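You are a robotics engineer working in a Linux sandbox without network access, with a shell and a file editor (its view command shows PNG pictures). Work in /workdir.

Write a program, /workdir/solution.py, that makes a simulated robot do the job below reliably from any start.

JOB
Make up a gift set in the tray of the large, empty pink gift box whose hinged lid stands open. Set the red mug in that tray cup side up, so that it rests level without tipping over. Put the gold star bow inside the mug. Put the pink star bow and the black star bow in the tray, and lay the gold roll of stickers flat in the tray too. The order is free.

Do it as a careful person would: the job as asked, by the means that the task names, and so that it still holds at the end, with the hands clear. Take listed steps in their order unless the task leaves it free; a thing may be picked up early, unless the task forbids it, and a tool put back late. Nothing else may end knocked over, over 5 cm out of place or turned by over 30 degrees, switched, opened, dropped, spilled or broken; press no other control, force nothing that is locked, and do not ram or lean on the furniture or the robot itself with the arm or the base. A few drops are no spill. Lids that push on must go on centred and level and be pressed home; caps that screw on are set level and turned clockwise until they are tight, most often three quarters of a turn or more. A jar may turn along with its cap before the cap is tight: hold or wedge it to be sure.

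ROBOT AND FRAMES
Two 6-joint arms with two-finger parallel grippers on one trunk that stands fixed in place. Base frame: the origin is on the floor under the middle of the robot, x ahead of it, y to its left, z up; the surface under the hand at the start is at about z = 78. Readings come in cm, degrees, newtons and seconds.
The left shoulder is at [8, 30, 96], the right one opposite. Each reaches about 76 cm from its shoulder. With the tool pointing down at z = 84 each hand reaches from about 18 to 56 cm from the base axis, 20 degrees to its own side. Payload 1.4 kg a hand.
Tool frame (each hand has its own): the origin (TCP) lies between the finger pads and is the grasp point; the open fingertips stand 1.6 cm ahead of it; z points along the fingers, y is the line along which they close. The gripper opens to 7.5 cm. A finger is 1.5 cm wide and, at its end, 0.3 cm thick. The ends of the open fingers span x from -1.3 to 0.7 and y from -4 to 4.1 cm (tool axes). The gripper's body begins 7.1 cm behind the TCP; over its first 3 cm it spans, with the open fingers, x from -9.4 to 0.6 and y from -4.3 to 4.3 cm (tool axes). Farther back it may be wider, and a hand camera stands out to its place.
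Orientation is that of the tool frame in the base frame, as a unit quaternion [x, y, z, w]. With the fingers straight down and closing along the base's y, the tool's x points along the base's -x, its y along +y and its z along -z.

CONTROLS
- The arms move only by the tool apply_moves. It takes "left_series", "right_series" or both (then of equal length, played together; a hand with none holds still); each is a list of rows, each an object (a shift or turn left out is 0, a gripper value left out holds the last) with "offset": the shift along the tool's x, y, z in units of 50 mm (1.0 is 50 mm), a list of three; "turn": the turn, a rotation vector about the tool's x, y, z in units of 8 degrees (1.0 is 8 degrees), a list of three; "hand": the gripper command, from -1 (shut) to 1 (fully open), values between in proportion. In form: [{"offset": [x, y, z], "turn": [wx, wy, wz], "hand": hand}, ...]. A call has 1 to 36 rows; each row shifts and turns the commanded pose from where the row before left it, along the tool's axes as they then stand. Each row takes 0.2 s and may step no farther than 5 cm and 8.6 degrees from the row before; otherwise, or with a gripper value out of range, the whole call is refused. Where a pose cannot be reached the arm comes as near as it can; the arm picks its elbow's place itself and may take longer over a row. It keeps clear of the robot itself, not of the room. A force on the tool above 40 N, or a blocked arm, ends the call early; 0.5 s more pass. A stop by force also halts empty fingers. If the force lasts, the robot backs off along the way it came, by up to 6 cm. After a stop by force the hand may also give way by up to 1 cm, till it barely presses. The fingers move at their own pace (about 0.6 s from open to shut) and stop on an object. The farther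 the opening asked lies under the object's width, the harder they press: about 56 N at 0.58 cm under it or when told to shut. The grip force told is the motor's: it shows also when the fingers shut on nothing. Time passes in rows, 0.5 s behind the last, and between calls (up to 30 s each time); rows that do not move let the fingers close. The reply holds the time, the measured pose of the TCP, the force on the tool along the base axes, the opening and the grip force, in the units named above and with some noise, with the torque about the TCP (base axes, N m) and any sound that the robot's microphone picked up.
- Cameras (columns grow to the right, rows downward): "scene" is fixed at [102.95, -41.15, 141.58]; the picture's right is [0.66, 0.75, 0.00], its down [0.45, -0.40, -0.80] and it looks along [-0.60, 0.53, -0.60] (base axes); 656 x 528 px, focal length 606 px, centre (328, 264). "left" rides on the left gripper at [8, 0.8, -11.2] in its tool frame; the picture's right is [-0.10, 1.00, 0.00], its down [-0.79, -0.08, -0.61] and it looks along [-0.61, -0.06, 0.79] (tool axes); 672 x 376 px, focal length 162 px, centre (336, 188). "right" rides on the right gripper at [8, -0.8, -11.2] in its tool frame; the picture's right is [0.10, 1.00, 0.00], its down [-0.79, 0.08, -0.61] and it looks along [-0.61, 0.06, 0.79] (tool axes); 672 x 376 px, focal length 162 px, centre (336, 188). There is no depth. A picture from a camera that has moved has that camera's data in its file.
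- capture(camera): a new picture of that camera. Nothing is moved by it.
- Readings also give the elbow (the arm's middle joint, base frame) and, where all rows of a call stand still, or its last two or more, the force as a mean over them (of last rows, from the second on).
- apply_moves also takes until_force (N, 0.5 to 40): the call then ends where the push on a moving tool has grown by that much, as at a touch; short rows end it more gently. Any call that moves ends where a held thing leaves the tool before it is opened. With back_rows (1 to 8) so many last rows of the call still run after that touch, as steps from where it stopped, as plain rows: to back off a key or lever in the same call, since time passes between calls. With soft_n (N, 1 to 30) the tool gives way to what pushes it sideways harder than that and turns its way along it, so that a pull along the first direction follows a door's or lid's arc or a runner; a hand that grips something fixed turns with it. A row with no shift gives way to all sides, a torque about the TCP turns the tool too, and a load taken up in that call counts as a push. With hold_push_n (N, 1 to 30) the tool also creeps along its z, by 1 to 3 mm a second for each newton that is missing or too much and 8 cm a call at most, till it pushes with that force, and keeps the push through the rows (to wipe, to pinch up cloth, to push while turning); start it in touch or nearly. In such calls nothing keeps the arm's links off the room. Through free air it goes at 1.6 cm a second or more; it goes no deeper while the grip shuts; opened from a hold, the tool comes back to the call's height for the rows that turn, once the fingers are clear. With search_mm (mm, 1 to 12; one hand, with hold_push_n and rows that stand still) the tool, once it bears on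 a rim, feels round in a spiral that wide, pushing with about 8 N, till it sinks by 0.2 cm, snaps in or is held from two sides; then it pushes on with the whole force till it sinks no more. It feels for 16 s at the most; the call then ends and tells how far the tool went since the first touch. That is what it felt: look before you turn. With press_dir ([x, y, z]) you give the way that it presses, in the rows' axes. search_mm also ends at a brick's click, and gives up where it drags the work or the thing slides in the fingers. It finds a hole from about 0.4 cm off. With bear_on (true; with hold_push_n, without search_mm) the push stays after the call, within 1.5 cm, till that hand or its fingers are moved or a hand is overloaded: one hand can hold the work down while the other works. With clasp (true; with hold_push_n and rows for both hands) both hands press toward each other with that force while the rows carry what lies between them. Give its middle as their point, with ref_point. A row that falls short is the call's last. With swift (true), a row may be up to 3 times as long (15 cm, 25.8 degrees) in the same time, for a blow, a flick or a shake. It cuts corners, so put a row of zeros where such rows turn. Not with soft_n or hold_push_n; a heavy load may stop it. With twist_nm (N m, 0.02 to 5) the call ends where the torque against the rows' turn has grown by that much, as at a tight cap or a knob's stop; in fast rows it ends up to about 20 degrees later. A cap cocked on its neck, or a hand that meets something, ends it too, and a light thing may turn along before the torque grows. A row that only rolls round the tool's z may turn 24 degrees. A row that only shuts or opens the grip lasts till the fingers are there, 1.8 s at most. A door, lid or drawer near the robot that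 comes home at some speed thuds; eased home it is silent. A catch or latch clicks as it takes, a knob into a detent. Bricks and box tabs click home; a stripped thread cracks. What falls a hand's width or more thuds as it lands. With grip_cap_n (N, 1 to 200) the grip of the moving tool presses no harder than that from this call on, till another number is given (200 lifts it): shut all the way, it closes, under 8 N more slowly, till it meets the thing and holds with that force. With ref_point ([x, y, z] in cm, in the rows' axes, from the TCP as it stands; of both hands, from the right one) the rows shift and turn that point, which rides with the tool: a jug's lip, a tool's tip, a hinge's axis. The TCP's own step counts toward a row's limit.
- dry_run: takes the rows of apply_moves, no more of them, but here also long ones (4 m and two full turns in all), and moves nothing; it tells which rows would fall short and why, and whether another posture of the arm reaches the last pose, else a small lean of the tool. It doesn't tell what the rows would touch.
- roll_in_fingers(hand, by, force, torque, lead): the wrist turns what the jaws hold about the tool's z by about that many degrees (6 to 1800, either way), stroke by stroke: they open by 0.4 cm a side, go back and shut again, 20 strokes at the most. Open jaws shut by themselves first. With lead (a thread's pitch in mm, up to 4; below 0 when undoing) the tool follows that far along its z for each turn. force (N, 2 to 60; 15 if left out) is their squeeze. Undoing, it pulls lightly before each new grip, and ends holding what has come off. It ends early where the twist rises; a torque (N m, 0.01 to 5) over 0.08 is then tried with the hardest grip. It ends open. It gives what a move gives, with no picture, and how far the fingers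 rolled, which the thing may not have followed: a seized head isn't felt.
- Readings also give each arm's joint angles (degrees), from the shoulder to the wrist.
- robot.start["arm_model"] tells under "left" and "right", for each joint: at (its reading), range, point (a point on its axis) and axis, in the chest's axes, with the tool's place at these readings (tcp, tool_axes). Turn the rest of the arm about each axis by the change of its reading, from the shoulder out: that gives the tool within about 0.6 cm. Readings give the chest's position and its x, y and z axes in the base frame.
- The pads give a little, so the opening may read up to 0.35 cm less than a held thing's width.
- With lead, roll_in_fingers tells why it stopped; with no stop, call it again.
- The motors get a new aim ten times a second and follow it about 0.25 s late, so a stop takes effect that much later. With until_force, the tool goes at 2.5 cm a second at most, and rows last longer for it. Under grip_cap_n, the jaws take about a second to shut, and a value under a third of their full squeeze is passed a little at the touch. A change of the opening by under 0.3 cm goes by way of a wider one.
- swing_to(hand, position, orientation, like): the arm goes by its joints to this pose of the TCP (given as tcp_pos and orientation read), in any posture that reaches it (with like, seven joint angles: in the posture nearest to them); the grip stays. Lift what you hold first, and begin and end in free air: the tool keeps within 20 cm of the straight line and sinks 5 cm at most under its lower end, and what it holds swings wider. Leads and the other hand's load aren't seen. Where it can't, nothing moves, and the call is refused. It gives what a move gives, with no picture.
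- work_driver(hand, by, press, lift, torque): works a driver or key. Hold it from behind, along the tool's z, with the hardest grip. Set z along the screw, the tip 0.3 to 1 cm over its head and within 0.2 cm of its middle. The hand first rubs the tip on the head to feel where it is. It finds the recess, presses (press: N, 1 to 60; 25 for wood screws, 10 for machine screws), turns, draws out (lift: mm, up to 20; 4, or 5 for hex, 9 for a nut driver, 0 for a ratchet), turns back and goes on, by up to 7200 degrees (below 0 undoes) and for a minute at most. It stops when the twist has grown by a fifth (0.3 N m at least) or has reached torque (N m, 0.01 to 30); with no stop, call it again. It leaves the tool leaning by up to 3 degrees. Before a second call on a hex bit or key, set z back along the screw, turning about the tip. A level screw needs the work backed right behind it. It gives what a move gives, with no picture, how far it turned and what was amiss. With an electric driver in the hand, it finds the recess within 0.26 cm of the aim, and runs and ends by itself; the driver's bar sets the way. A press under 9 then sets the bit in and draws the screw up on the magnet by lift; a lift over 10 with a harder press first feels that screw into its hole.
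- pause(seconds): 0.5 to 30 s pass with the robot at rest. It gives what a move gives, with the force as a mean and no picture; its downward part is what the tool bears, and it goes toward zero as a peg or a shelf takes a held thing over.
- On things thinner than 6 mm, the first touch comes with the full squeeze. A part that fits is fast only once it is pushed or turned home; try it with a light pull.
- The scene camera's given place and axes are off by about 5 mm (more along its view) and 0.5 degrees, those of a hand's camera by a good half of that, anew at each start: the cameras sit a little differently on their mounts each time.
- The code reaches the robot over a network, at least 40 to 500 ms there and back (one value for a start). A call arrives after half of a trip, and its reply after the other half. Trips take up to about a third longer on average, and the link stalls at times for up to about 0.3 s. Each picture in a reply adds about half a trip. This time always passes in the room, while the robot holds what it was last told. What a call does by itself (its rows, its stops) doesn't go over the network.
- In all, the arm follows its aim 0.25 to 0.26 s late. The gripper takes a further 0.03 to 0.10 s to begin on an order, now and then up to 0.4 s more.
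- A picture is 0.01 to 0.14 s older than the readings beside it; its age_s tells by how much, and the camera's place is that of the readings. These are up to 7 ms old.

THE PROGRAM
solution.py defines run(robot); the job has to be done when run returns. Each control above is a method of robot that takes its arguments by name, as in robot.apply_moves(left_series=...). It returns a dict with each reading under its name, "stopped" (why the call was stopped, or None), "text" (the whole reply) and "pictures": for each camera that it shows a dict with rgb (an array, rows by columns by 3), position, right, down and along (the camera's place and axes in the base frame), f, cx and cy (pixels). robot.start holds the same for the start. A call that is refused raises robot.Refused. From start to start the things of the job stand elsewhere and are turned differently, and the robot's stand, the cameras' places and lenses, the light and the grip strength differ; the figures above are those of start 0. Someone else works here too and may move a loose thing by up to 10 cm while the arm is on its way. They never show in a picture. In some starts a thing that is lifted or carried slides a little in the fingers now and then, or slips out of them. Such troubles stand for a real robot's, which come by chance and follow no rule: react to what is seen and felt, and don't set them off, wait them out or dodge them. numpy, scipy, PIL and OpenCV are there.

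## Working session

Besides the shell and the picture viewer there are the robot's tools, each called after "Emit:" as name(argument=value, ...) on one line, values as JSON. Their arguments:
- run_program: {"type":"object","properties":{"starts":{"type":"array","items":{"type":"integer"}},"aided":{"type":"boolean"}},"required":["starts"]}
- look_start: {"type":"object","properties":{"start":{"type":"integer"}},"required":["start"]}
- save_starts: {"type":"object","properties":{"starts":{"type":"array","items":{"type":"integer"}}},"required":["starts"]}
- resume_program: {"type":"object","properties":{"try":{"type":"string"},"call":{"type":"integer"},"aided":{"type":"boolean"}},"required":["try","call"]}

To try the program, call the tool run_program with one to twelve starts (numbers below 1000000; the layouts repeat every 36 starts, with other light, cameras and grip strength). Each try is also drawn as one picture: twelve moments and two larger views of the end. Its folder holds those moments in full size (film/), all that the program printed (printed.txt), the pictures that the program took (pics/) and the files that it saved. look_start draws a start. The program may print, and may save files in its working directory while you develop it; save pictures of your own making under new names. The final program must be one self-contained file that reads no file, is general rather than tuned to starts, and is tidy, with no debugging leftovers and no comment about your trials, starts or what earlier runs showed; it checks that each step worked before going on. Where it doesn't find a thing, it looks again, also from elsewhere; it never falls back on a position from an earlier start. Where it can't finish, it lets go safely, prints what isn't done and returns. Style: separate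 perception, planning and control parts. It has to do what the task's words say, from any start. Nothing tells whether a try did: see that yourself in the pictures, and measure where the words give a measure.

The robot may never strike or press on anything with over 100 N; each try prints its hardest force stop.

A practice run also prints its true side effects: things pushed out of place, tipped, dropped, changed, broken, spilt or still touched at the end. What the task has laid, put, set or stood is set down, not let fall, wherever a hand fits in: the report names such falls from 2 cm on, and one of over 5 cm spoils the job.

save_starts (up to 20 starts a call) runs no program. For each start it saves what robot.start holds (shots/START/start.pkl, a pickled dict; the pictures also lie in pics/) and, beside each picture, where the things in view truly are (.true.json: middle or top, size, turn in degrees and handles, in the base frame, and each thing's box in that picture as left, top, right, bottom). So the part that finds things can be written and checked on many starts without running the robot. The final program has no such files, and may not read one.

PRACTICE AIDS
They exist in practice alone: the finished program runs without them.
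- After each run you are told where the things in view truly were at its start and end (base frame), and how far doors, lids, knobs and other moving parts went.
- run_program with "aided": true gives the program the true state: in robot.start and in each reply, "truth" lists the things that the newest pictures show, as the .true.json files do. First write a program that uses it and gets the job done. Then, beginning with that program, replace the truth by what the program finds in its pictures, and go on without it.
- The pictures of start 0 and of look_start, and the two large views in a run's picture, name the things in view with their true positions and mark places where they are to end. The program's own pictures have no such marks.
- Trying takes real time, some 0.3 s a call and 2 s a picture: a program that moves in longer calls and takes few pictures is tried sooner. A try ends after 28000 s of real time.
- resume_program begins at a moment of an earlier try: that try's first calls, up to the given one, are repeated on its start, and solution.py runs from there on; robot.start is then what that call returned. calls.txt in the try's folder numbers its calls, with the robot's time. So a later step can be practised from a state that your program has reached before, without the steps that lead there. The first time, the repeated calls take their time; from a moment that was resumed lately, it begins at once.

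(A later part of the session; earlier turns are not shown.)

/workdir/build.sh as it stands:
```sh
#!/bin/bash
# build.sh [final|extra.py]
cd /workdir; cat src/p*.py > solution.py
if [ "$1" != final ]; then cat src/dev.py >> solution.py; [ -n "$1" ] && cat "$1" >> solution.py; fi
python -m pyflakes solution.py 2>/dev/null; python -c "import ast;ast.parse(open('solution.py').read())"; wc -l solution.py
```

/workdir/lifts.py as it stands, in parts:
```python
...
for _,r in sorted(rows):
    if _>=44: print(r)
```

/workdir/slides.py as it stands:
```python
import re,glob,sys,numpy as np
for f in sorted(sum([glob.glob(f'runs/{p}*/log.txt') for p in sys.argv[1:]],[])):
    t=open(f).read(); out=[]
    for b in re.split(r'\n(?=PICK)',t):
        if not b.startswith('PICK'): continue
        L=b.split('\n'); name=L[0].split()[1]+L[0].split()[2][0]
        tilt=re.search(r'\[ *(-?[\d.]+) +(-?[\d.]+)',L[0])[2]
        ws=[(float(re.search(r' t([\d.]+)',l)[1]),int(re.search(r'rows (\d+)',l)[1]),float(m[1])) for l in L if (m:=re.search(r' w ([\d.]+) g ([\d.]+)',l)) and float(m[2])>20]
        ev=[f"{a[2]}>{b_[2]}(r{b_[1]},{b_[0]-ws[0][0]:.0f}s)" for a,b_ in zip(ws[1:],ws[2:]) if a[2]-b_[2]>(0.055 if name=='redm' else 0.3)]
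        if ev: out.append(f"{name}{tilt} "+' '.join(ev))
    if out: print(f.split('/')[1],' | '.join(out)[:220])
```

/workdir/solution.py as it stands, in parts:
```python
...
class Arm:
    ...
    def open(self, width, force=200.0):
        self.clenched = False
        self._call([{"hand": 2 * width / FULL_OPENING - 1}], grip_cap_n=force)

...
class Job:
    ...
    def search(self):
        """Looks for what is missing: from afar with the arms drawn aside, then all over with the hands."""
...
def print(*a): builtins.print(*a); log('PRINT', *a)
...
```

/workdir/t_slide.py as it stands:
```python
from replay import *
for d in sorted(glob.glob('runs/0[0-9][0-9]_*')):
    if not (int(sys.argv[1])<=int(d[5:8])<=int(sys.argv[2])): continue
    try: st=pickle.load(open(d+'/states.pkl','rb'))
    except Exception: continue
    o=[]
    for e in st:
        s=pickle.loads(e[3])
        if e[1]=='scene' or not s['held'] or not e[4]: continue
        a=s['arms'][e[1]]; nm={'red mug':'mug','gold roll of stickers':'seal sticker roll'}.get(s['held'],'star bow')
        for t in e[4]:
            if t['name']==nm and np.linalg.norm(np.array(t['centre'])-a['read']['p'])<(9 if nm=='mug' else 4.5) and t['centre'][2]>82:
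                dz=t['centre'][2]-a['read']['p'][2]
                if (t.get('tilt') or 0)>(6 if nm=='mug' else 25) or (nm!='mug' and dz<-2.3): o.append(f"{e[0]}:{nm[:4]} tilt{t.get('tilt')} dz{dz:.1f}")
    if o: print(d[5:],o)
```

```bash
cd /workdir && sed 's/if _>=44: print(r)/print(r)/' lifts.py > /tmp/l2.py && python3 /tmp/l2.py > /tmp/l2.txt; wc -l /tmp/l2.txt; python3 - <<'E'
import re,collections
c=collections.Counter(); d=collections.defaultdict(list)
for l in open('/tmp/l2.txt'):
    t=5*round(float(re.search(r'tilt\s+(\S+)',l).group(1))/5); c[t]+=1
    d[t].append(float(re.search(r'depth (\S+)',l).group(1)))
import numpy as np
for t in sorted(c): print(t,c[t],np.round(np.mean(d[t]),2))
E
python3 - <<'E'
import sys; sys.path.insert(0,'/workdir')
import solution as S, numpy as np
print(np.c_[S.TILTS,S.RIM_DEPTHS].round(2)); print(S.FINGER, S.GRIP_POINT)
E
awk '{ if ($0 ~ /->/) { split($0,a,"->"); n=split(a[2],b," "); match($0,/ w [0-9.]+/); w=substr($0,RSTART+3,RLENGTH-3)+0; if (w-b[1]>0.06 || (b[2]+0>0 && w-b[2]>0.06)) print } }' /tmp/l2.txt | cut -c1-150
```

```text
170 /tmp/l2.txt
25 2 3.15
30 7 2.91
35 3 2.97
40 7 2.57
45 23 2.9
50 17 2.48
55 45 2.08
60 45 1.78
65 20 1.56
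70 1 1.3
[[-15.     1.34]
 [  0.     2.1 ]
 [ 10.     2.92]
 [ 20.     4.32]
 [ 25.     4.58]
 [ 30.     3.85]
 [ 35.     3.38]
 [ 40.     2.92]
 [ 45.     2.55]
 [ 50.     2.24]
 [ 55.     1.93]
 [ 60.     1.66]
 [ 65.     1.39]
 [ 70.     1.1 ]
 [ 75.     0.81]]
[[  1.6   -0.9    0.6    0.3 ]
 [ -0.5   -3.     0.7    0.7 ]
 [ -2.3   -4.6    0.7    1.3 ]
 [ -4.1   -6.6    0.7    1.95]
 [ -5.3  -10.     0.7    2.3 ]
 [ -6.8  -10.     0.7    2.3 ]] [-0.3  0.   0.6]
033_start260 l rim-1 tilt  45 depth 2.8 err  -0.4   0.1 w 0.75  g 56.9 -> 0.36 0.36  
033_start262 l rim-1 tilt  45 depth 3.0 err  -0.6  -0.3 w 0.78  g 55.1 -> 0.01 0.01   the left arm was stopped: stopped in row 2 (l
038_start433 l rim 1 tilt  45 depth 3.0 err  -0.4   0.3 w 0.72  g 54.9 -> 0.0         the red mug slipped out
045_start633 l rim 1 tilt  46 depth 2.9 err  -0.3   0.1 w 0.83  g 51.7 -> 0.83 0.76  
034_start305 l rim-1 tilt  50 depth 2.5 err  -0.4  -0.0 w 0.7   g 50.3 -> 0.65 0.63  
035_start341 l rim-1 tilt  50 depth 2.9 err  -0.6  -0.1 w 0.9   g 49.3 -> 0.47        the red mug has slid in the fingers
038_start438 r rim 1 tilt  50 depth 2.4 err  -0.4  -0.0 w 0.73  g 58.1 -> 0.66 0.66  
040_start485 l rim-1 tilt  50 depth 2.7 err  -0.4  -0.1 w 0.8   g 50.1 -> 0.75 0.74  
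036_start410 r rim-1 tilt  51 depth 2.2 err  -0.0  -0.3 w 0.8   g 49.7 -> 0.73 0.72  
038_start428 l rim-1 tilt  55 depth 2.2 err  -0.4  -0.1 w 0.78  g 57.1 -> 0.0         the red mug slipped out
038_start433 l rim-1 tilt  55 depth 2.0 err  -0.2  -0.2 w 0.75  g 55.0 -> 0.75 0.68  
040_start482 r rim-1 tilt  55 depth 1.7 err  -0.1  -0.4 w 0.77  g 50.2 -> 0.66 0.66  
037_start423 l rim-1 tilt  56 depth 2.2 err  -0.4   0.0 w 0.82  g 54.9 -> 0.7 0.7    
034_start267 r rim-1 tilt  60 depth 2.2 err  -0.4  -0.2 w 0.96  g 58.0 -> 0.71 0.71  
035_start375 r rim-1 tilt  60 depth 2.0 err  -0.4  -0.1 w 0.92  g 57.9 -> 0.72 0.72  
040_start483 r rim-1 tilt  60 depth 1.9 err  -0.3  -0.1 w 0.78  g 58.2 -> 0.66 0.67  
044_start543 r rim-1 tilt  60 depth 2.2 err  -0.8   0.0 w 0.76  g 55.8 -> 0.69 0.69  
044_start557 r rim-1 tilt  60 depth 1.7 err  -0.3  -0.3 w 0.77  g 50.1 -> 0.71 0.71  
035_start339 r rim-1 tilt  61 depth 2.2 err  -0.5  -0.1 w 0.91  g 57.9 -> 0.85 0.85  
036_start398 l rim-1 tilt  61 depth 2.0 err  -0.4  -0.0 w 0.76  g 52.1 -> 0.75 0.67  
035_start303 r rim-1 tilt  62 depth 2.1 err  -0.4  -0.2 w 0.91  g 57.6 -> 0.72 0.72  
035_start354 r rim 1 tilt  62 depth 1.4 err   0.7  -1.2 w 0.88  g 51.3 -> 0.81 0.81  
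032_start202 l rim-1 tilt  63 depth 2.0 err  -0.2  -0.3 w 1.04  g 49.7 -> 0.85 0.85  
033_start266 l rim 1 tilt  65 depth 1.6 err  -0.4   0.2 w 0.78  g 49.8 -> 0.65 0.64  
036_start410 l rim 1 tilt  65 depth 1.9 err  -0.7   0.0 w 0.83  g 50.2 -> 0.03        the red mug slipped out
032_start142 r rim-1 tilt  66 depth 2.0 err  -0.4  -0.2 w 0.88  g 51.9 -> 0.85 0.78  
036_start410 l rim-1 tilt  66 depth 1.5 err  -0.2  -0.7 w 0.78  g 50.4 -> 0.77 0.71  
```

```bash
cd /workdir && cat src/p1_geom.py | sed -n 1,240p
```

```text
# ======================================================================================
# Geometry
# ======================================================================================

def turn(axis, degrees):
    """Rotation matrices about base axis 0, 1 or 2, for any array of angles."""
    angle = np.radians(np.asarray(degrees, float))
    i, j = (axis + 1) % 3, (axis + 2) % 3
    matrix = np.zeros(angle.shape + (3, 3))
    matrix[..., axis, axis] = 1.0
    matrix[..., i, i] = matrix[..., j, j] = np.cos(angle)
    matrix[..., j, i] = np.sin(angle)
    matrix[..., i, j] = -np.sin(angle)
    return matrix


def from_vector(degrees):
    return Rotation.from_rotvec(degrees, degrees=True).as_matrix()


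def to_vector(matrix):
    return Rotation.from_matrix(matrix).as_rotvec(degrees=True)


def wrap(degrees):
    return (np.asarray(degrees) + 180.0) % 360.0 - 180.0


def bearing(vector):
    vector = np.asarray(vector)
    return np.degrees(np.arctan2(vector[..., 1], vector[..., 0]))


def heading(degrees):
    """Level unit vectors."""
    angle = np.radians(np.asarray(degrees, float))
    return np.stack([np.cos(angle), np.sin(angle), np.zeros_like(angle)], -1)


def length(vectors):
    return np.linalg.norm(vectors, axis=-1)


def apart(first, second):
    """Distance as seen from above."""
    return length(first[..., :2] - second[..., :2])


def unit(vectors):
    return vectors / np.maximum(length(vectors), 1e-9)[..., None]


def ramp(values, low, high):
    return np.clip((values - low) / (high - low), 0.0, 1.0)


def grid(*axes):
    """All combinations of the given values, one to a row."""
    return np.stack([part.ravel() for part in np.meshgrid(*axes, indexing="ij")], -1).astype(float)


def at_height(xy, z):
    xy = np.asarray(xy, float)[..., :2]
    return np.concatenate([xy, np.broadcast_to(np.asarray(z, float)[..., None], xy.shape[:-1] + (1,))], -1)


@dataclass
class Pose:
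    """A place and the axes that go with it; both may be arrays of several."""
    p: np.ndarray
    R: np.ndarray

    def __getitem__(self, index):
        return Pose(self.p[index], self.R[index])

    def __matmul__(self, other):
        """A pose given in this frame, in the base frame."""
        return Pose(self.p + (self.R @ other.p[..., None])[..., 0], self.R @ other.R)

    def inverse(self):
        return Pose(-self.p @ self.R, self.R.T)

    def shifted(self, shift):
        p = self.p + shift
        return Pose(p, np.broadcast_to(self.R, p.shape + (3,)))

    def outward(self, points):
        """Points given in this frame, in the base frame."""
        points = np.asarray(points, float)
        if points.ndim == 1:
            return self.p + self.R @ points
        return self.p[..., None, :] + points @ np.swapaxes(self.R, -1, -2)

    def inward(self, points):
        """Points given in the base frame, in this (single) frame."""
        return (points - self.p) @ self.R


def box_slabs():
    """The box's walls, lid and flap in its own frame, each as (frame, half sizes)."""
    (depth, width), thin = BOX_HALF, BOX_WALL / 2
    middle, high = (BOX_HEIGHT + BOX_FOOT) / 2, (BOX_HEIGHT - BOX_FOOT) / 2
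    slabs = []
    for sign in (1, -1):
        slabs.append((Pose(np.array([sign * (depth - thin), 0, middle]), np.eye(3)), (thin, width, high)))
        slabs.append((Pose(np.array([0, sign * (width - thin), middle]), np.eye(3)), (depth, thin, high)))
    hinge, width = Pose(np.array([depth + thin, 0, BOX_HEIGHT]), turn(1, LID_LEAN)), width + LID_OVERHANG
    slabs.append((Pose(hinge.outward([0, 0, LID_LENGTH / 2]), hinge.R), (thin, width, LID_LENGTH / 2)))
    slabs.append((Pose(hinge.outward([-LID_FLAP / 2, 0, LID_LENGTH]), hinge.R), (LID_FLAP / 2, width, thin)))
    return [(frame, np.array(half)) for frame, half in slabs]


BOX_SLABS = box_slabs()

# The arms. Joint vectors are (swing, shoulder, elbow, wrist pitch, wrist lean, roll).
SWING_AXIS = {"left": np.array([6.0, 30.0, 0.0]), "right": np.array([6.0, -30.0, 0.0])}
SHOULDER_OUT, SHOULDER_Z = 2.0, 96.0
UPPER_ARM, FOREARM, WRIST_LINK = 26.4, 25.21, 7.38
ELBOW_STRAIGHT = 13.77
LEAST_SPARE = 0.45   # of the arm's length: when it is stretched further, friction reads as a great force
WRIST_IN_TOOL = np.array([-4.4, 0.0, -16.65])
JOINT_LOW = np.array([-140.0, -88.0, 0.0, -88.0, -88.0, -118.0])
JOINT_HIGH = np.array([140.0, 118.0, 175.0, 88.0, 88.0, 118.0])
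FINGERS_DOWN = np.diag([-1.0, 1.0, -1.0])
FULL_OPENING = 7.5


def from_shoulders(points):
    """Distance from the nearer arm's swing axis."""
    return np.min([apart(points, axis) for axis in SWING_AXIS.values()], 0)


def tool_axes(yaw, tilt, bank=0.0):
    """Fingers down, tipped toward the bearing `yaw` by `tilt`; with no bank they close along a level line."""
    return turn(2, yaw) @ turn(1, -np.asarray(tilt, float)) @ turn(0, bank) @ FINGERS_DOWN


def tool_angles(axes):
    """The yaw, tilt and bank of `tool_axes`."""
    return Rotation.from_matrix(axes @ FINGERS_DOWN).as_euler("ZYX", degrees=True) * [1, -1, 1]


def inverse_kinematics(side, pose):
    """Joint angles for tool poses, and the length of arm to spare (below zero: out of reach)."""
    wrist = pose.outward(WRIST_IN_TOOL) - SWING_AXIS[side]
    swing = bearing(wrist)
    m = turn(2, -swing) @ pose.R @ FINGERS_DOWN
    pitch = np.pi + np.arctan2(m[..., 0, 2], m[..., 2, 2])
    lean = -np.arcsin(np.clip(m[..., 1, 2], -1, 1))
    roll = np.arctan2(m[..., 1, 0], m[..., 1, 1])
    out = length(wrist[..., :2]) - SHOULDER_OUT - WRIST_LINK * np.sin(pitch)
    up = wrist[..., 2] - SHOULDER_Z - WRIST_LINK * np.cos(pitch)
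    span = np.hypot(out, up)
    bend = np.arccos(np.clip((span ** 2 - UPPER_ARM ** 2 - FOREARM ** 2) / (2 * UPPER_ARM * FOREARM), -1, 1))
    shoulder = np.arctan2(out, up) - np.arctan2(FOREARM * np.sin(bend), UPPER_ARM + FOREARM * np.cos(bend))
    elbow = bend + np.radians(ELBOW_STRAIGHT)
    angles = [np.radians(swing), shoulder, elbow, pitch - shoulder - elbow, lean, roll]
    return np.degrees(np.stack(angles, -1)), UPPER_ARM + FOREARM - span


def arm_points(side, joints):
    """Shoulder, elbow, wrist pitch joint and wrist middle."""
    ahead = heading(joints[..., 0])
    points = [SWING_AXIS[side] + SHOULDER_OUT * ahead + SHOULDER_Z * UP]
    slants = np.cumsum(joints[..., 1:4], -1) - [0.0, ELBOW_STRAIGHT, 0.0]
    for k, link in enumerate((UPPER_ARM, FOREARM, WRIST_LINK)):
        slant = np.radians(slants[..., k, None])
        points.append(points[-1] + link * (np.sin(slant) * ahead + np.cos(slant) * UP))
    return np.stack(points, -2)


def wrist_axes(joints):
    pitch = joints[..., 1:4].sum(-1) - 180.0
    return turn(2, joints[..., 0]) @ turn(1, pitch) @ turn(0, joints[..., 4]) @ turn(2, joints[..., 5]) @ FINGERS_DOWN


# A finger's cross-sections in the tool frame: z, the least and the greatest x, thickness.
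FINGER = np.array([[1.6, -0.9, 0.6, 0.3], [-0.5, -3.0, 0.7, 0.7], [-2.3, -4.6, 0.7, 1.3],
                   [-4.1, -6.6, 0.7, 1.95], [-5.3, -10.0, 0.7, 2.3], [-6.8, -10.0, 0.7, 2.3]])
GRIPPER_BODY = np.array([[-10.4, -5.0, -9.0], [0.8, 5.0, -6.2]])
CAMERA_IN_TOOL = np.array([8.6, 0.0, -11.9])
GRIP_POINT = np.array([-0.3, 0.0, 0.6])


def finger_corners(opening, sign):
    """The four corners of each cross-section of one finger, in the tool frame."""
    return np.array([[[x, sign * (opening / 2 + y), z] for x in (low, high) for y in (0, thick)]
                     for z, low, high, thick in FINGER])


def chain(first, last, radius, spacing):
    """Spheres (x, y, z, radius) along a line."""
    count = int(np.ceil(length(np.subtract(last, first)) / spacing)) + 1
    return np.column_stack([np.linspace(first, last, count), np.full(count, radius)])


def gripper_spheres(opening):
    """Spheres that stand for the fingers, the gripper's body, the wrist and the hand camera."""
    spheres = []
    for z in (1.3, 0.4, -0.6, -1.8, -3.2, -4.7, -6.2):
        low, high, thick = (np.interp(-z, -FINGER[:, 0], FINGER[:, k]) for k in (1, 2, 3))
        radius = max(0.3, thick / 2)
        for sign in (1, -1):
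            y = sign * (opening / 2 + thick - radius)
            spheres.append(chain((high - radius, y, z), (low + radius, y, z), radius, 4.5))
    spheres += [chain((x, -3.0, -8.0), (x, 3.0, -8.0), 1.6, 3.0) for x in (-0.8, -8.8)]
    spheres.append([[-4.4, 0, -12, 3.6], [-4.4, 0, -17, 3.6], [-10, 0, -17.5, 5.0]])
    spheres.append(chain((0, 0, -11.8), CAMERA_IN_TOOL - (2, 0, 0), 0.9, 1.7))
    spheres += [[[*(CAMERA_IN_TOOL + (0, y, 0)), 1.6]] for y in (-0.8, 0.8)]
    return np.vstack(spheres)


# The robot's own beam, and its shoulders and mast as posts (place, radius, top).
BEAM = (Pose(np.array([5.6, 0.0, 83.0]), np.eye(3)), np.array([10.8, 43.0, 3.3]))
POSTS = [(SWING_AXIS["left"], 5.5, 104.0), (SWING_AXIS["right"], 5.5, 104.0), (np.zeros(3), 5.0, 170.0)]


def slab_distance(points, frame, half):
    return length(np.maximum(np.abs(frame.inward(points)) - half, 0.0))


def post_distance(points, foot, radius, top):
    beside = np.maximum(apart(points, foot) - radius, 0.0)
    return np.hypot(beside, np.maximum(points[..., 2] - top, 0.0))


def slab_depth(origin, rays, frame, half):
    """How many ray lengths away each ray meets a slab (infinite if it does not)."""
    start, way = frame.inward(origin), rays @ frame.R
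    way = np.where(np.abs(way) < 1e-9, 1e-9, way)
    low, high = (-half - start) / way, (half - start) / way
    enter, leave = np.minimum(low, high).max(-1), np.maximum(low, high).min(-1)
    return np.where((enter < leave) & (enter > 0), enter, np.inf)
```

```bash
cd /workdir && ls -la --time-style=+%d-%H:%M x_slip.py slides.py slides2.py t_slide.py lifts.py; head -50 x_slip.py; head -30 slides2.py
```

```text
-rw-r--r-- 1 agent agent 1760 22-03:51 lifts.py
-rw-r--r-- 1 agent agent  786 22-02:17 slides.py
-rw-r--r-- 1 agent agent 1209 22-02:17 slides2.py
-rw-r--r-- 1 agent agent  850 21-23:31 t_slide.py
-rw-r--r-- 1 agent agent 1353 21-22:51 x_slip.py

# experiment: each thing slips once, at a phase that depends on the start
_slipped = {}; _job = {}
_init = Job.__init__
def _init2(job, robot):
    _init(job, robot); _job['j'] = job; _job['seed'] = int(robot.start['pictures']['scene']['rgb'][::37, ::41].sum()) % 3
Job.__init__ = _init2
_call0 = Arm._call
def _call1(arm, rows, **k):
    job = _job['j']; g = job.grip
    if g is not None and g.side == arm.side and arm.clenched and 'offset' in rows[0] and not _slipped.get(g.name):
        phase = (list(KINDS).index(g.name) + _job['seed']) % 3
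        _job[g.name] = _job.get(g.name, 0) + 1
        if (phase == 0 and _job[g.name] == 1) or (phase == 1 and _job[g.name] == 2) or (phase == 2 and _job[g.name] >= 3 and len(rows) >= 4):
            _slipped[g.name] = True
            _call0(arm, rows[:max(1, (2 * len(rows)) // 3)])
            log('PRINT INJECT', g.name, phase, arm.pose.p)
            _call0(arm, [{'hand': 2 * min(arm.opening + 1.0, 7.5) / 7.5 - 1}, {}, {}, {}])
            _call0(arm, [{'hand': -1.0}], grip_cap_n=HANDLING[g.name].force); _call0(arm, [{}] * 4)
            arm.bears_mug &= arm.holds(MUG)
            arm.aim, arm.command, arm.adrift = arm.read, arm._command_for(arm.read), True
            arm._anchor()
            raise Setback('injected slip of ' + g.name)
    return _call0(arm, rows, **k)
Arm._call = _call1
from bowset import *
from collections import defaultdict
for run in [r.split('/')[1] for p in sys.argv[1:] for r in sorted(glob.glob(f'runs/{p}*')) if os.path.exists(r+'/states.pkl')]:
    d,st=states(run); out=[]; B=None; prev=None; first=None
    for n,side,b,a,T in st:
        if not T: continue
        W,A,g=build(a)
        bx=[t for t in T if t['name']=='large magnetic gift box']
        if bx: B=S.Pose(S.at_height(np.array(bx[0]['centre']),78.),S.turn(2,bx[0]['yaw']+90))
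        if W.held is None: first=None; prev=None
        if g is None or side=='scene' or W.held is None: continue
        if first is None: first=build(b)[2]; out.append(' |'+W.held[:6]+'%d'%S.tool_angles(A[side].pose.R)[1])
        X=W.box@B.inverse(); exp=(A[side].pose@first).outward(S.UP*S.KINDS[W.held].height/2)
        c=[X.outward(np.array(t['centre'])-(1.9*S.heading(t['yaw']) if t['name']=='mug' else 0)) for t in T if t['name']=={S.MUG:'mug',S.ROLL:'seal sticker roll'}.get(W.held,'star bow')]
        if not c: continue
        c=min(c,key=lambda p:S.length(p-exp)); e=c-exp
        if S.length(e)<5: out.append('%.1f,%.1f'%(e@S.heading(S.tool_angles(A[side].pose.R)[0]),e[2]))
    print(run,' '.join(out)[:230])
```

```bash
cd /workdir && cat src/p2c_world.py
```

```text
# ---- What is known of the table ------------------------------------------------------

TRAY, TABLE = "tray", "table"
CELL = 0.5
CELLS = at_height(grid(*(np.arange(axis[0], axis[-1], CELL) for axis in WORK_AREA)), TABLE_Z).reshape(
    len(np.arange(WORK_AREA[0][0], WORK_AREA[0][-1], CELL)), -1, 3)
CLOSE_RANGE = 30.0   # of a hand's camera, within which it is trusted over the scene camera
SLACK = 4.5          # by which two cameras may differ about one place


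def hand_range(view):
    """How far off a hand's camera sees the table steeply enough."""
    return min(2.2 * (view.eye.p[2] - TABLE_Z), view.reach)


class World:
    """The box, the things and the free table, as last seen."""

    def __init__(self):
        self.box = None
        self.things = {}                   # name: pose of the middle of its foot
        self.handle = np.zeros(len(RIM))   # evidence for the handle's direction in the mug's own frame
        self.held = None
        self.unseen = set()                # things that have been put down and not been seen since
        self.faint = set()                 # bows that have only been made out dimly, from afar
        self.bow_let_go = None             # where the gold bow may have left the mug unnoticed
        self.bow_seen_in_mug = False
        self.decoys = {name: [] for name in KINDS}
        self.misses = []                   # grasps that failed: name, place, tool axes
        self.taken_from = []               # places on the table where things have been picked up
        self.stops_made = dict.fromkeys(KINDS, 0)
        self.clutter = np.full(CELLS.shape[:2], 0.5, np.float32)

    def slabs(self):
        return [BEAM] + [(self.box @ frame, half) for frame, half in BOX_SLABS if self.box is not None]

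    def in_tray(self, points, margin=0.0):
        return (np.abs(self.box.inward(points)[..., :2]) < BOX_HALF - BOX_WALL - margin).all(-1)

    def on_ground(self, points):
        return at_height(points, TABLE_Z + TRAY_FLOOR * self.in_tray(at_height(points, TABLE_Z)))

    def surely_table(self, points):
        """Whether points lie between the box and places where things stand or stood."""
        corners = self.box.outward(at_height(grid((-1, 1), (-1, 1)) * (BOX_HALF - 4.0), 0.0))
        places = np.vstack([corners, *self.taken_from, *(pose.p for pose in self.things.values())])
        edges = ConvexHull(places[:, :2]).equations
        return (points[:, :2] @ edges[:, :2].T + edges[:, 2] < 0.5).all(1)

    def is_done(self, name):
        if name == GOLD_BOW:
            return self.bow_let_go is not None and name not in self.things
        return name in self.things and bool(self.in_tray(self.things[name].p, KINDS[name].radius - 1.0))

    def undone(self):
        return [name for name in (GOLD_BOW, ROLL, PINK_BOW, BLACK_BOW, MUG) if not self.is_done(name)]

    def missing(self):
        return [name for name in self.undone() if name not in self.things]

    def take(self, name):
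        self.held = name
        self.misses.pop()
        self.faint.discard(name)
        self.taken_from.append(self.things[name].p)
        if name == GOLD_BOW:
            self.bow_let_go = None
        if name == MUG:
            self.bow_seen_in_mug = False
        return self.things.pop(name)

    def put(self, name, pose, goal):
        self.held = None
        if goal == MUG:
            self.bow_let_go = pose.p
            return
        self.things[name] = Pose(self.on_ground(pose.p), turn(2, bearing(pose.R[:, 0])))
        self.unseen.add(name)
        self.stops_made[name] += goal == TABLE

    def lose(self, name, place):
        self.held = None
        self.decoys[name].clear()
        if name == MUG and self.bow_let_go is not None:
            self.bow_let_go = place

    def expect_miss(self, name, axes):
        """Counts a grasp as missed until the thing is taken."""
        self.misses.append((name, self.things[name].p, axes))

    def missed_axes(self, name):
        return [axes for other, place, axes in self.misses if other == name and apart(place, self.things[name].p) < 2.0]

    def drop_phantoms(self, most_misses):
        """Stops believing in things that the fingers keep missing."""
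        for name in list(self.things):
            if len(self.missed_axes(name)) >= most_misses:
                self.decoys[name].append(self.things.pop(name).p)
                self.misses = [miss for miss in self.misses if miss[0] != name]

    def drop_look_alikes(self):
        """Stops believing in the bows that are left over when no hand can get at them."""
        for name in self.undone():
            if name in BOWS and name in self.things and MUG in self.things:
                self.decoys[name].append(self.things.pop(name).p)

    def reconsider_decoys(self):
        """Gives what has been ruled out another chance, for things that are found nowhere else."""
        for name in self.missing():
            self.decoys[name].clear()

    def handle_bearings(self):
        """The directions, in the mug's own frame, that its handle may have."""
        best = self.handle.max()
        return bearing(RIM[self.handle >= best - 1.5 - 0.3 * max(best, 0.0)])

    def clutter_at(self, points, clutter=None):
        cells = (points[..., :2] - CELLS[0, 0, :2]) / CELL
        return View.sample(self.clutter if clutter is None else clutter, cells[..., ::-1])

    def locate_box(self, view):
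        """Finds the box in the scene camera's picture, or follows it if it has been moved."""
        box = None
        if self.box is not None:
            box, fit = settle_box(view, self.box)
            if fit.share < 0.6:
                box = None
        box = box or find_box(view)
        if self.box is None:
            self.box = box
        elif box is not None and length(box.outward(BOX_EDGES) - self.box.outward(BOX_EDGES)).max() > 1.2:
            for name, pose in self.things.items():
                if self.in_tray(pose.p):
                    self.things[name] = box @ self.box.inverse() @ pose
                    self.unseen.add(name)
            self.box = box

    def observe(self, view, from_hand):
        """Takes in what a picture shows; its camera must be placed in the same frame as the box."""
        view.screen_slabs(self.slabs())
        for foot, radius, top in POSTS:
            view.screen_body(np.vstack([at_height(foot + radius * RIM[::9], z) for z in (BEAM[0].p[2], top)]))
        for name in KINDS:
            if name == self.held or (name == GOLD_BOW and self.bow_seen_in_mug):
                continue
            foot = self._track(view, name, from_hand)
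            if name not in self.things:
                continue
            pose = self.things[name] if foot is None else Pose(foot, self.things[name].R)
            if name == MUG and foot is not None:
                self.handle = 0.8 * self.handle + handle_evidence(view.toward(foot), pose)
            if name == MUG and from_hand and self.held != GOLD_BOW:
                self._check_mug(view, pose)
            self._cover(view, name, pose)
        self._map_clutter(view, from_hand)

    def _check_mug(self, view, pose):
        gold = gold_in_mug(view, pose)
        if gold:
            self.bow_let_go, self.bow_seen_in_mug = pose.p, True
            self.things.pop(GOLD_BOW, None)
        elif gold is not None and not self.bow_seen_in_mug:
            self.bow_let_go = None

    def _candidates(self, view, name, from_hand):
        """Places where the picture may show the thing, and how much it looks so."""
        feet = self.on_ground(CELLS[::2, ::2].reshape(-1, 3))
        pixels, seen = view.project(feet + UP * min(KINDS[name].height / 2, 3.0))
        seen &= view.sample(cv2.dilate(view.member[name], np.ones((7, 7))), pixels) > 0.4
        seen &= self.in_tray(feet) | (from_shoulders(feet) < KINDS[name].reach)
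        if from_hand:
            seen &= apart(feet, view.eye.p) < hand_range(view)
        if name == GOLD_BOW and self.bow_let_go is not None:
            seen &= apart(feet, self.bow_let_go) < 20.0
        feet = feet[seen]
        return feet, likeness(view, name, feet)[0] if len(feet) else np.zeros(0)

    def _track(self, view, name, from_hand):
        """Finds, follows or loses one thing; tells where the picture shows its foot, if it does."""
        if name in self.things and from_hand and apart(self.things[name].p, view.eye.p) < CLOSE_RANGE:
            foot = self._refine(view, name, self.things[name].p, True)
            if foot is not None:
                self._note(name, foot, True, SLACK)
                return foot
        feet, score = self._candidates(view, name, from_hand)
        close = from_hand & (apart(feet, view.eye.p) < CLOSE_RANGE)
        for decoy in self.decoys[name]:
            score -= 0.5 * (apart(feet, decoy) < SLACK) * ~close
        if name in self.faint and (name not in self.things or (score > 0.75).any()):
            self.faint.remove(name)
            self.things.pop(name, None)
        if name in self.things:
            shift = apart(feet, self.things[name].p)
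            if not (score[shift < SLACK] > 0.3).any():
                self._doubt(view, name, from_hand)
            if name in self.things:
                score += np.select([shift < SLACK, close & (shift < 12.0)], [0.3, -0.2], -np.inf)
        for _ in range(3):
            if not len(feet) or score.max() < 0.6:
                break
            best = score.argmax()
            foot = self._refine(view, name, feet[best], close[best])
            if foot is not None:
                if name in BOWS and name not in self.things and score[best] < 0.7:
                    self.faint.add(name)
                self._note(name, foot, close[best], SLACK + 1.0 if from_hand else 2.5)
                return foot
            score[apart(feet, feet[best]) < 3.0] = 0.0
        return None

    def _doubt(self, view, name, from_hand):
        """Forgets a thing that is not seen although its place is in plain sight.

        For a thing in the tray that takes a second look, close and well placed.
        """
        foot = self.things[name].p
        away = apart(foot, view.eye.p)
        if from_hand and not (9.0 * (name == MUG) < away < min(CLOSE_RANGE, hand_range(view))):
            return
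        if likeness(view, name, foot[None])[1][0] < 0.8 or view.project(foot + SLACK * RIM)[1].mean() < 0.8:
            return
        if not self.is_done(name):
            del self.things[name]
            self.decoys[name] += [foot] * from_hand
        elif name in self.unseen and from_hand and view.height_doubt < 0.5:
            del self.things[name]
        else:
            self.unseen.add(name)

    def _refine(self, view, name, foot, close):
        """The place near `foot` at which the thing's outline fits the picture; or None."""
        view, doubt = view.toward(foot), view.height_doubt * close
        ground = self.on_ground(foot)[2]
        foot = at_height(foot, np.clip(foot[2], ground - 2.5 * doubt, ground + 2.5 * doubt))
        if name in BOWS:
            foot, score = fit_bow(view, name, foot, doubt)
            return foot if score > 0.25 or not close else None
        sigma = (0.01, 0.01, 0.01, 0.8, 0.8, 0.01 + 0.7 * doubt)
        return fit_cylinder(view, name, Pose(foot, np.eye(3)), sigma, 0.66 if name == MUG and close else 0.55)

    def _note(self, name, foot, close, slack):
        """Takes a sighting. One from afar only counts if the thing is new or has moved by more than `slack`."""
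        known = self.things.get(name)
        self.unseen.discard(name)
        if close:
            self.faint.discard(name)
        if known is None or apart(foot, known.p) > slack:
            self.things[name] = Pose(foot, np.eye(3))
            if name == MUG:
                self.handle[:] = 0.0
        elif close:
            self.things[name] = Pose(foot, known.R)
        for other in BOWS if close else ():
            if other != name and other in self.things and apart(self.things[other].p, foot) < KINDS[name].radius + 0.3:
                del self.things[other]

    @staticmethod
    def _cover(view, name, pose):
        """Hides a known thing from the search for the others."""
        mask = np.zeros_like(view.screen)
        view.paint(mask, pose.outward(body_points(name)), 2)
        if name == MUG:
            handle = np.zeros_like(mask)
            view.paint(handle, pose.outward(handle_points(bearing(RIM[::6])).reshape(-1, 3)), 4)
            handle *= (1 - mask) * cv2.dilate(np.float32(view.member[MUG] > 0.5), np.ones((5, 5)))
            mask, view.blocked = mask + handle, np.maximum(view.blocked, handle)
        for other in BOWS:
            view.member[other] = view.member[other] * (1 - mask)
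        view.screen_body(pose.outward(body_points(name)))

    def _map_clutter(self, view, from_hand):
        bare = (view.light > 0.5) & (np.abs(view.redness) < 0.12) & (np.abs(view.yellowness) < 0.25)
        pixels, seen = view.project(CELLS)
        away = apart(CELLS, view.eye.p)
        seen &= view.clear(pixels) & (view.sample(view.screen, pixels) > away)
        if from_hand:
            seen &= away < hand_range(view)
        self.clutter[seen] = view.sample(cv2.dilate(np.float32(~bare), np.ones((2, 2))), pixels)[seen]
```

```bash
cd /workdir && cp -r src src_bak12 && ./build.sh final && cp solution.py final_v2.py && ./build.sh && cat src/p2b_things.py
```

```text
2167 solution.py
2255 solution.py


# ---- The robot's hands ---------------------------------------------------------------

# The edges that bound a finger as its camera sees it (y from the pad): ends, points to use, way outward.
FINGER_OUTLINE = [((0.7, 0.22, 1.2), (0.7, 0.67, -1.1), 7, (0, 1, 0)),
                  ((0.7, 0.78, -1.6), (0.7, 2.15, -4.8), 9, (0, 1, 0)),
                  ((-1.5, 0.17, 1.0), (-4.5, 0.36, -2.2), 10, (0, -1, 0)),
                  ((0.52, 0.12, 1.54), (0.52, 0.18, 1.54), 2, (1, 0, 1))]


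@dataclass
class Calibration:
    """How one hand and its camera truly lie, compared with what the motors read."""
    side: str
    mount: Pose = None                                              # the camera in the tool frame
    twist: np.ndarray = field(default_factory=lambda: np.zeros(3))  # of the wrist's pitch, lean and roll
    shift: np.ndarray = field(default_factory=lambda: np.zeros(3))
    known: bool = False

    def _error(self, pose):
        joints = inverse_kinematics(self.side, pose)[0]
        return wrist_axes(joints + np.r_[0, 0, 0, self.twist]) @ np.swapaxes(wrist_axes(joints), -1, -2)

    def true(self, read):
        return Pose(read.p + self.shift, self._error(read) @ read.R)

    def read(self, true):
        return Pose(true.p - self.shift, np.swapaxes(self._error(true), -1, -2) @ true.R)

    def learn(self, read, true):
        joints = inverse_kinematics(self.side, read)[0]
        wrist = Rotation.from_matrix(turn(2, -joints[0]) @ true.R @ FINGERS_DOWN).as_euler("YXZ", degrees=True)
        self.twist = wrap(wrist - [joints[1:4].sum() - 180.0, joints[4], joints[5]])
        self.shift = true.p - read.p
        self.known = True


def fit_mount(view, tool, opening):
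    """The hand camera's pose in the tool frame, from where it sees the fingers (None if it cannot tell)."""
    points, tangents, outward = [], [], []
    for first, last, count, way in FINGER_OUTLINE:
        for mirror in (np.array([1, 1, 1]), np.array([1, -1, 1])):
            points.append((np.linspace(first, last, count) + (0, opening / 2, 0)) * mirror)
            tangents += [unit(np.subtract(last, first)) * mirror] * count
            outward += [way * mirror] * count
    points = tool.outward(np.vstack(points))
    pixels, normals = edge_normals(view, points, np.array(tangents) @ tool.R.T)
    beyond = view.project(points + 0.1 * np.array(outward) @ tool.R.T)[0] - pixels
    normals *= np.sign((normals * beyond).sum(1))[:, None]
    darkness = np.clip(-np.log(view.light), 0.0, 1.3)
    fit = fit_outline(view, darkness, lambda motion: (points, normals), view.eye.p, np.full(6, 0.3), 0.6)
    return fit.place(tool).inverse() @ view.eye if fit.share > 0.72 else None


def calibrate(view, box, calibration, read, laden):
    """Corrects the hand's pose by where its camera sees the box; tells whether that could be done.

    What a laden hand holds hides much of the box; then less of its outline will do, if that fits well.
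    """
    tool = calibration.true(read)
    sigma = (1.0, 1.0, 1.0, 0.5, 0.5, 0.4) if calibration.known else (3.0, 3.0, 3.0, 1.0, 1.0, 0.6)
    fit = fit_box(view, box, tool.p, sigma)
    if fit.share < 0.65 or fit.count < (40 if laden and calibration.known and fit.share > 0.85 else 70):
        return False
    calibration.learn(read, fit.transform().inverse() @ tool)
    view.eye, view.height_doubt = calibration.true(read) @ calibration.mount, 0.25
    return True


# ---- Round things --------------------------------------------------------------------

RIM = heading(np.arange(0.0, 360.0, 5.0))
SIGHT_ANGLES = np.radians(np.arange(0.0, 360.0, 20.0))
RIBBON_SIZE = {GOLD_BOW: 0.955, PINK_BOW: 0.975, BLACK_BOW: 1.0}   # of a bow's patch of colour against its outline


def body_points(name):
    """Points on a thing's surface, in its own frame (from the middle of its foot), ring by ring."""
    kind = KINDS[name]
    heights = np.linspace(0.4, kind.height, 19) if name == MUG else np.linspace(0.0, kind.height, 7)
    return np.vstack([at_height(kind.radius * RIM, z) for z in heights])


def handle_points(bearings):
    """Points along the mug's handle, for handles that point to these bearings."""
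    return heading(bearings)[..., None, :] * HANDLE[:, :1] + HANDLE[:, 1:] * UP


def silhouettes(view, name, feet):
    """Pixels of the middles of things that stand on `feet`, and the ways from there to their outlines."""
    kind = KINDS[name]
    middles = feet + UP * kind.height / 2
    sight = unit(middles - view.eye.p)
    across = unit(np.cross(sight, UP))
    normals = (np.cos(SIGHT_ANGLES)[:, None] * np.cross(across, sight)[:, None]
               + np.sin(SIGHT_ANGLES)[:, None] * across[:, None])
    half = np.array([kind.radius, kind.radius, kind.height / 2])
    if name in BOWS:
        outline = half * unit(normals * half)
    else:
        outline = half * at_height(unit(normals[..., :2]), 2 * ramp(normals[..., 2], -0.2, 0.2) - 1)
    pixels = view.project(middles)[0][:, None]
    return pixels, view.project(middles[:, None] + outline)[0] - pixels


def likeness(view, name, feet):
    """How much the picture looks like the thing standing on each of `feet`, and how much of it would show."""
    kind = KINDS[name]

    def mean_over(image, pixels):
        seen = view.clear(pixels) & (view.sample(view.screen, pixels) > apart(feet, view.eye.p)[:, None])
        return (view.sample(image, pixels) * seen).sum(1) / np.maximum(seen.sum(1), 1), seen.mean(1)

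    def top(radius):
        return view.project(feet[:, None] + at_height(radius * RIM[::6], kind.height))[0]

    middles, ways = silhouettes(view, name, feet)
    inside = middles + np.hstack([0.4 * ways[:, ::2], 0.75 * ways])
    if name == MUG:
        wall = grid(np.arange(-60, 61, 20), (1.5, 3.0, 4.5, 6.0))
        facing = heading(bearing(view.eye.p - feet)[:, None] + wall[:, 0])
        inside = view.project(feet[:, None] + at_height(kind.radius * facing, wall[:, 1]))[0]
    outside = middles + np.hstack([1.35 * ways, 1.7 * ways])
    within, shown = mean_over(view.member[name], inside)
    around = np.sort(view.sample(view.member[name], outside), 1)
    score = within - 2.0 * around[:, :-6 if name == MUG else -3].mean(1)
    if name == MUG:
        steepness = (view.eye.p[2] - feet[:, 2] - kind.height) / apart(feet, view.eye.p)
        score -= mean_over(view.member[MUG], top(2.6))[0] * ramp(steepness, 0.1, 0.3)
    elif name == ROLL:
        hole = mean_over(view.light, top(0.5))[0] / np.maximum(mean_over(view.light, top(2.3))[0], 0.01)
        score *= 0.5 + 0.5 * ramp(hole, 0.85, 0.65)
    ground, framed = mean_over(view.ground, outside)
    if name in BOWS:
        score *= ramp(ground, 0.35, 0.6)
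    shown = np.minimum(shown, 1.5 * framed) * (length(ways).min(1) > 2.5)
    return score * ramp(shown, 0.25, 0.6), shown


def fit_bow(view, name, foot, height_doubt):
    """The place near `foot` where a bow's outline best parts its colour from the ground, and how well it does.

    Where the camera's height is in doubt, the bow's size in the picture has a say in how far away it is.
    """
    member, half = view.member[name] - 0.5, UP * KINDS[name].height / 2
    if name == BLACK_BOW and height_doubt:   # its shadow is dark too, but less so against the ground round it
        middles, ways = silhouettes(view, name, foot[None])
        around = np.percentile(view.sample(view.light, middles + np.hstack([1.4 * ways, 1.7 * ways])), 65)
        member = np.minimum(member, ramp(view.light / around, 0.6, 0.35) - 0.5)
    rings = RIBBON_SIZE[name] * np.linspace(0.7, 1.3, 6)
    sight = foot + half - view.eye.p
    drop = sight[2]
    for reach, stretch in ((1.3, 0.2), (0.5, 0.1)):
        across = unit(np.cross(sight, UP))
        steps = np.linspace(-reach, reach, 9)
        trials = grid(steps, steps, np.linspace(-stretch, stretch, 7) if height_doubt else [0.0])
        sights = (sight + trials[:, :2] @ [across, unit(np.cross(across, sight))]) * np.exp(trials[:, 2:])
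        middles, ways = silhouettes(view, name, view.eye.p + sights - half)
        pixels = middles + np.hstack([ring * ways for ring in rings])
        signs = np.repeat([1, 1, 1, -1, -1, -1], ways.shape[1])
        score = (view.sample(member, pixels) * view.clear(pixels) * signs).mean(1)
        weight = np.exp((score - score.max()) / 0.012)
        sight = weight @ sights / weight.sum()
    trust = height_doubt ** 2 / (height_doubt ** 2 + (0.035 * drop) ** 2)
    return view.eye.p + sight * (trust + (1 - trust) * drop / sight[2]) - half, score.max()


def hull_outline(view, points, keep):
    """Those of a convex body's points that bound its picture, and the outward normals there."""
    pixels = view.project(points)[0]
    corners = pixels[cv2.convexHull(pixels.astype(np.float32), returnPoints=False)[:, 0]]
    normals = unit(np.roll(corners, -1, 0) - corners)[:, ::-1] * [1, -1]
    inside = (corners * normals).sum(1) - pixels @ normals.T
    bounding = (inside.min(1) < 0.15) & keep
    return bounding, normals[inside.argmin(1)][bounding]


def fit_cylinder(view, name, pose, sigma, least_share=0.55):
    """The place of the mug's or the roll's foot at which its outline lies on the picture; or None.

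    Where the colour runs on beyond the outline, as into the mug's handle, that part counts as hidden.
    Unless most of the outline shows, it must be met from two opposite sides.
    """
    own = body_points(name)
    points = pose.outward(own)
    coloured = own[:, 2] < KINDS[name].height - (1.4 if name == MUG else -1.0)

    def outline(motion):
        bounding, normals = hull_outline(view, moved(points, pose.p, motion), coloured)
        return points[bounding], normals

    fit = fit_outline(view, view.tone[name], outline, pose.p, sigma, 0.5)
    if fit.count < 10:
        return None
    bounding, normals = outline(fit.motion)
    pixels = view.project(fit.apply(bounding))[0]
    offsets, found = find_edges(view, view.tone[name], pixels, normals, 2.5, 0.5)
    met = found & (np.abs(offsets) < 1.3)
    shown = met | (view.clear(pixels) & (view.sample(view.member[name], pixels + 1.5 * normals) < 0.5))
    opposed = ((normals[met] @ normals[met].T < -0.7).sum(1) >= 3).sum() >= 6
    if met.sum() > (least_share if opposed else 0.85) * shown.sum() and (opposed or shown.mean() > 0.6):
        return fit.apply(pose.p)
    return None


def held_pose(view, name, tool, held, handle_bearings):
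    """Where a held thing now sits in the tool frame; it is masked in the view afterwards.

    The mug can slide and swing between the pads, which shows best at its foot.
    """
    foot = None
    if name == MUG:
        for handle in handle_points(handle_bearings)[:, :, None] + grid(*[(-0.6, 0.6)] * 3):
            view.paint(view.blocked, (tool @ held).outward(handle.reshape(-1, 3)), 2)
        foot = fit_cylinder(view, name, tool @ held, (5.0, 5.0, 0.01, 0.8, 0.8, 0.6))
    if foot is not None:
        foot = np.where([True, False, True], tool.inward(foot), held.p)
        if length(foot - held.p) > 0.7:
            swing = bearing((foot - GRIP_POINT)[::-2]) - bearing((held.p - GRIP_POINT)[::-2])
            held = Pose(foot, turn(1, swing) @ held.R)
    view.paint(view.blocked, (tool @ held).outward(body_points(name)), 6)
    return held


def handle_evidence(view, mug):
    """For each direction of RIM in the mug's own frame, how much the picture speaks for a handle there."""
    body = np.zeros_like(view.blocked)
    view.paint(body, mug.outward(body_points(MUG)), 2)
    pixels = view.project(mug.outward(handle_points(bearing(RIM)).reshape(-1, 3)))[0].reshape(len(RIM), -1, 2)
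    red = view.sample(cv2.dilate(view.member[MUG], np.ones((2, 2))), pixels)
    return ((2 * red - 1) * view.clear(pixels) * (view.sample(body, pixels) < 0.1)).sum(1)


def gold_in_mug(view, mug):
    """Whether gold ribbon lies on the mug's dark floor (None if the picture cannot tell)."""
    points = mug.outward(np.vstack([at_height(radius * RIM[::3], 2.2) for radius in (0.8, 1.5, 2.2)]))
    sight = view.eye.p - points
    mouth = points + sight * (KINDS[MUG].height - 2.2) / np.maximum(sight[:, 2:], 0.1)
    pixels = view.project(points)[0]
    shown = (apart(mouth, mug.p) < KINDS[MUG].radius - 1.0) & view.clear(pixels)
    if shown.mean() < 0.25:
        return None
    gold = view.sample(ramp(view.yellowness, 0.25, 0.45) * view.ruffled, pixels[shown]).mean()
    if gold < 0.05 and np.median(view.sample(view.light, pixels[shown])) < 0.35:
        return False
    return True if gold > 0.3 else None
```

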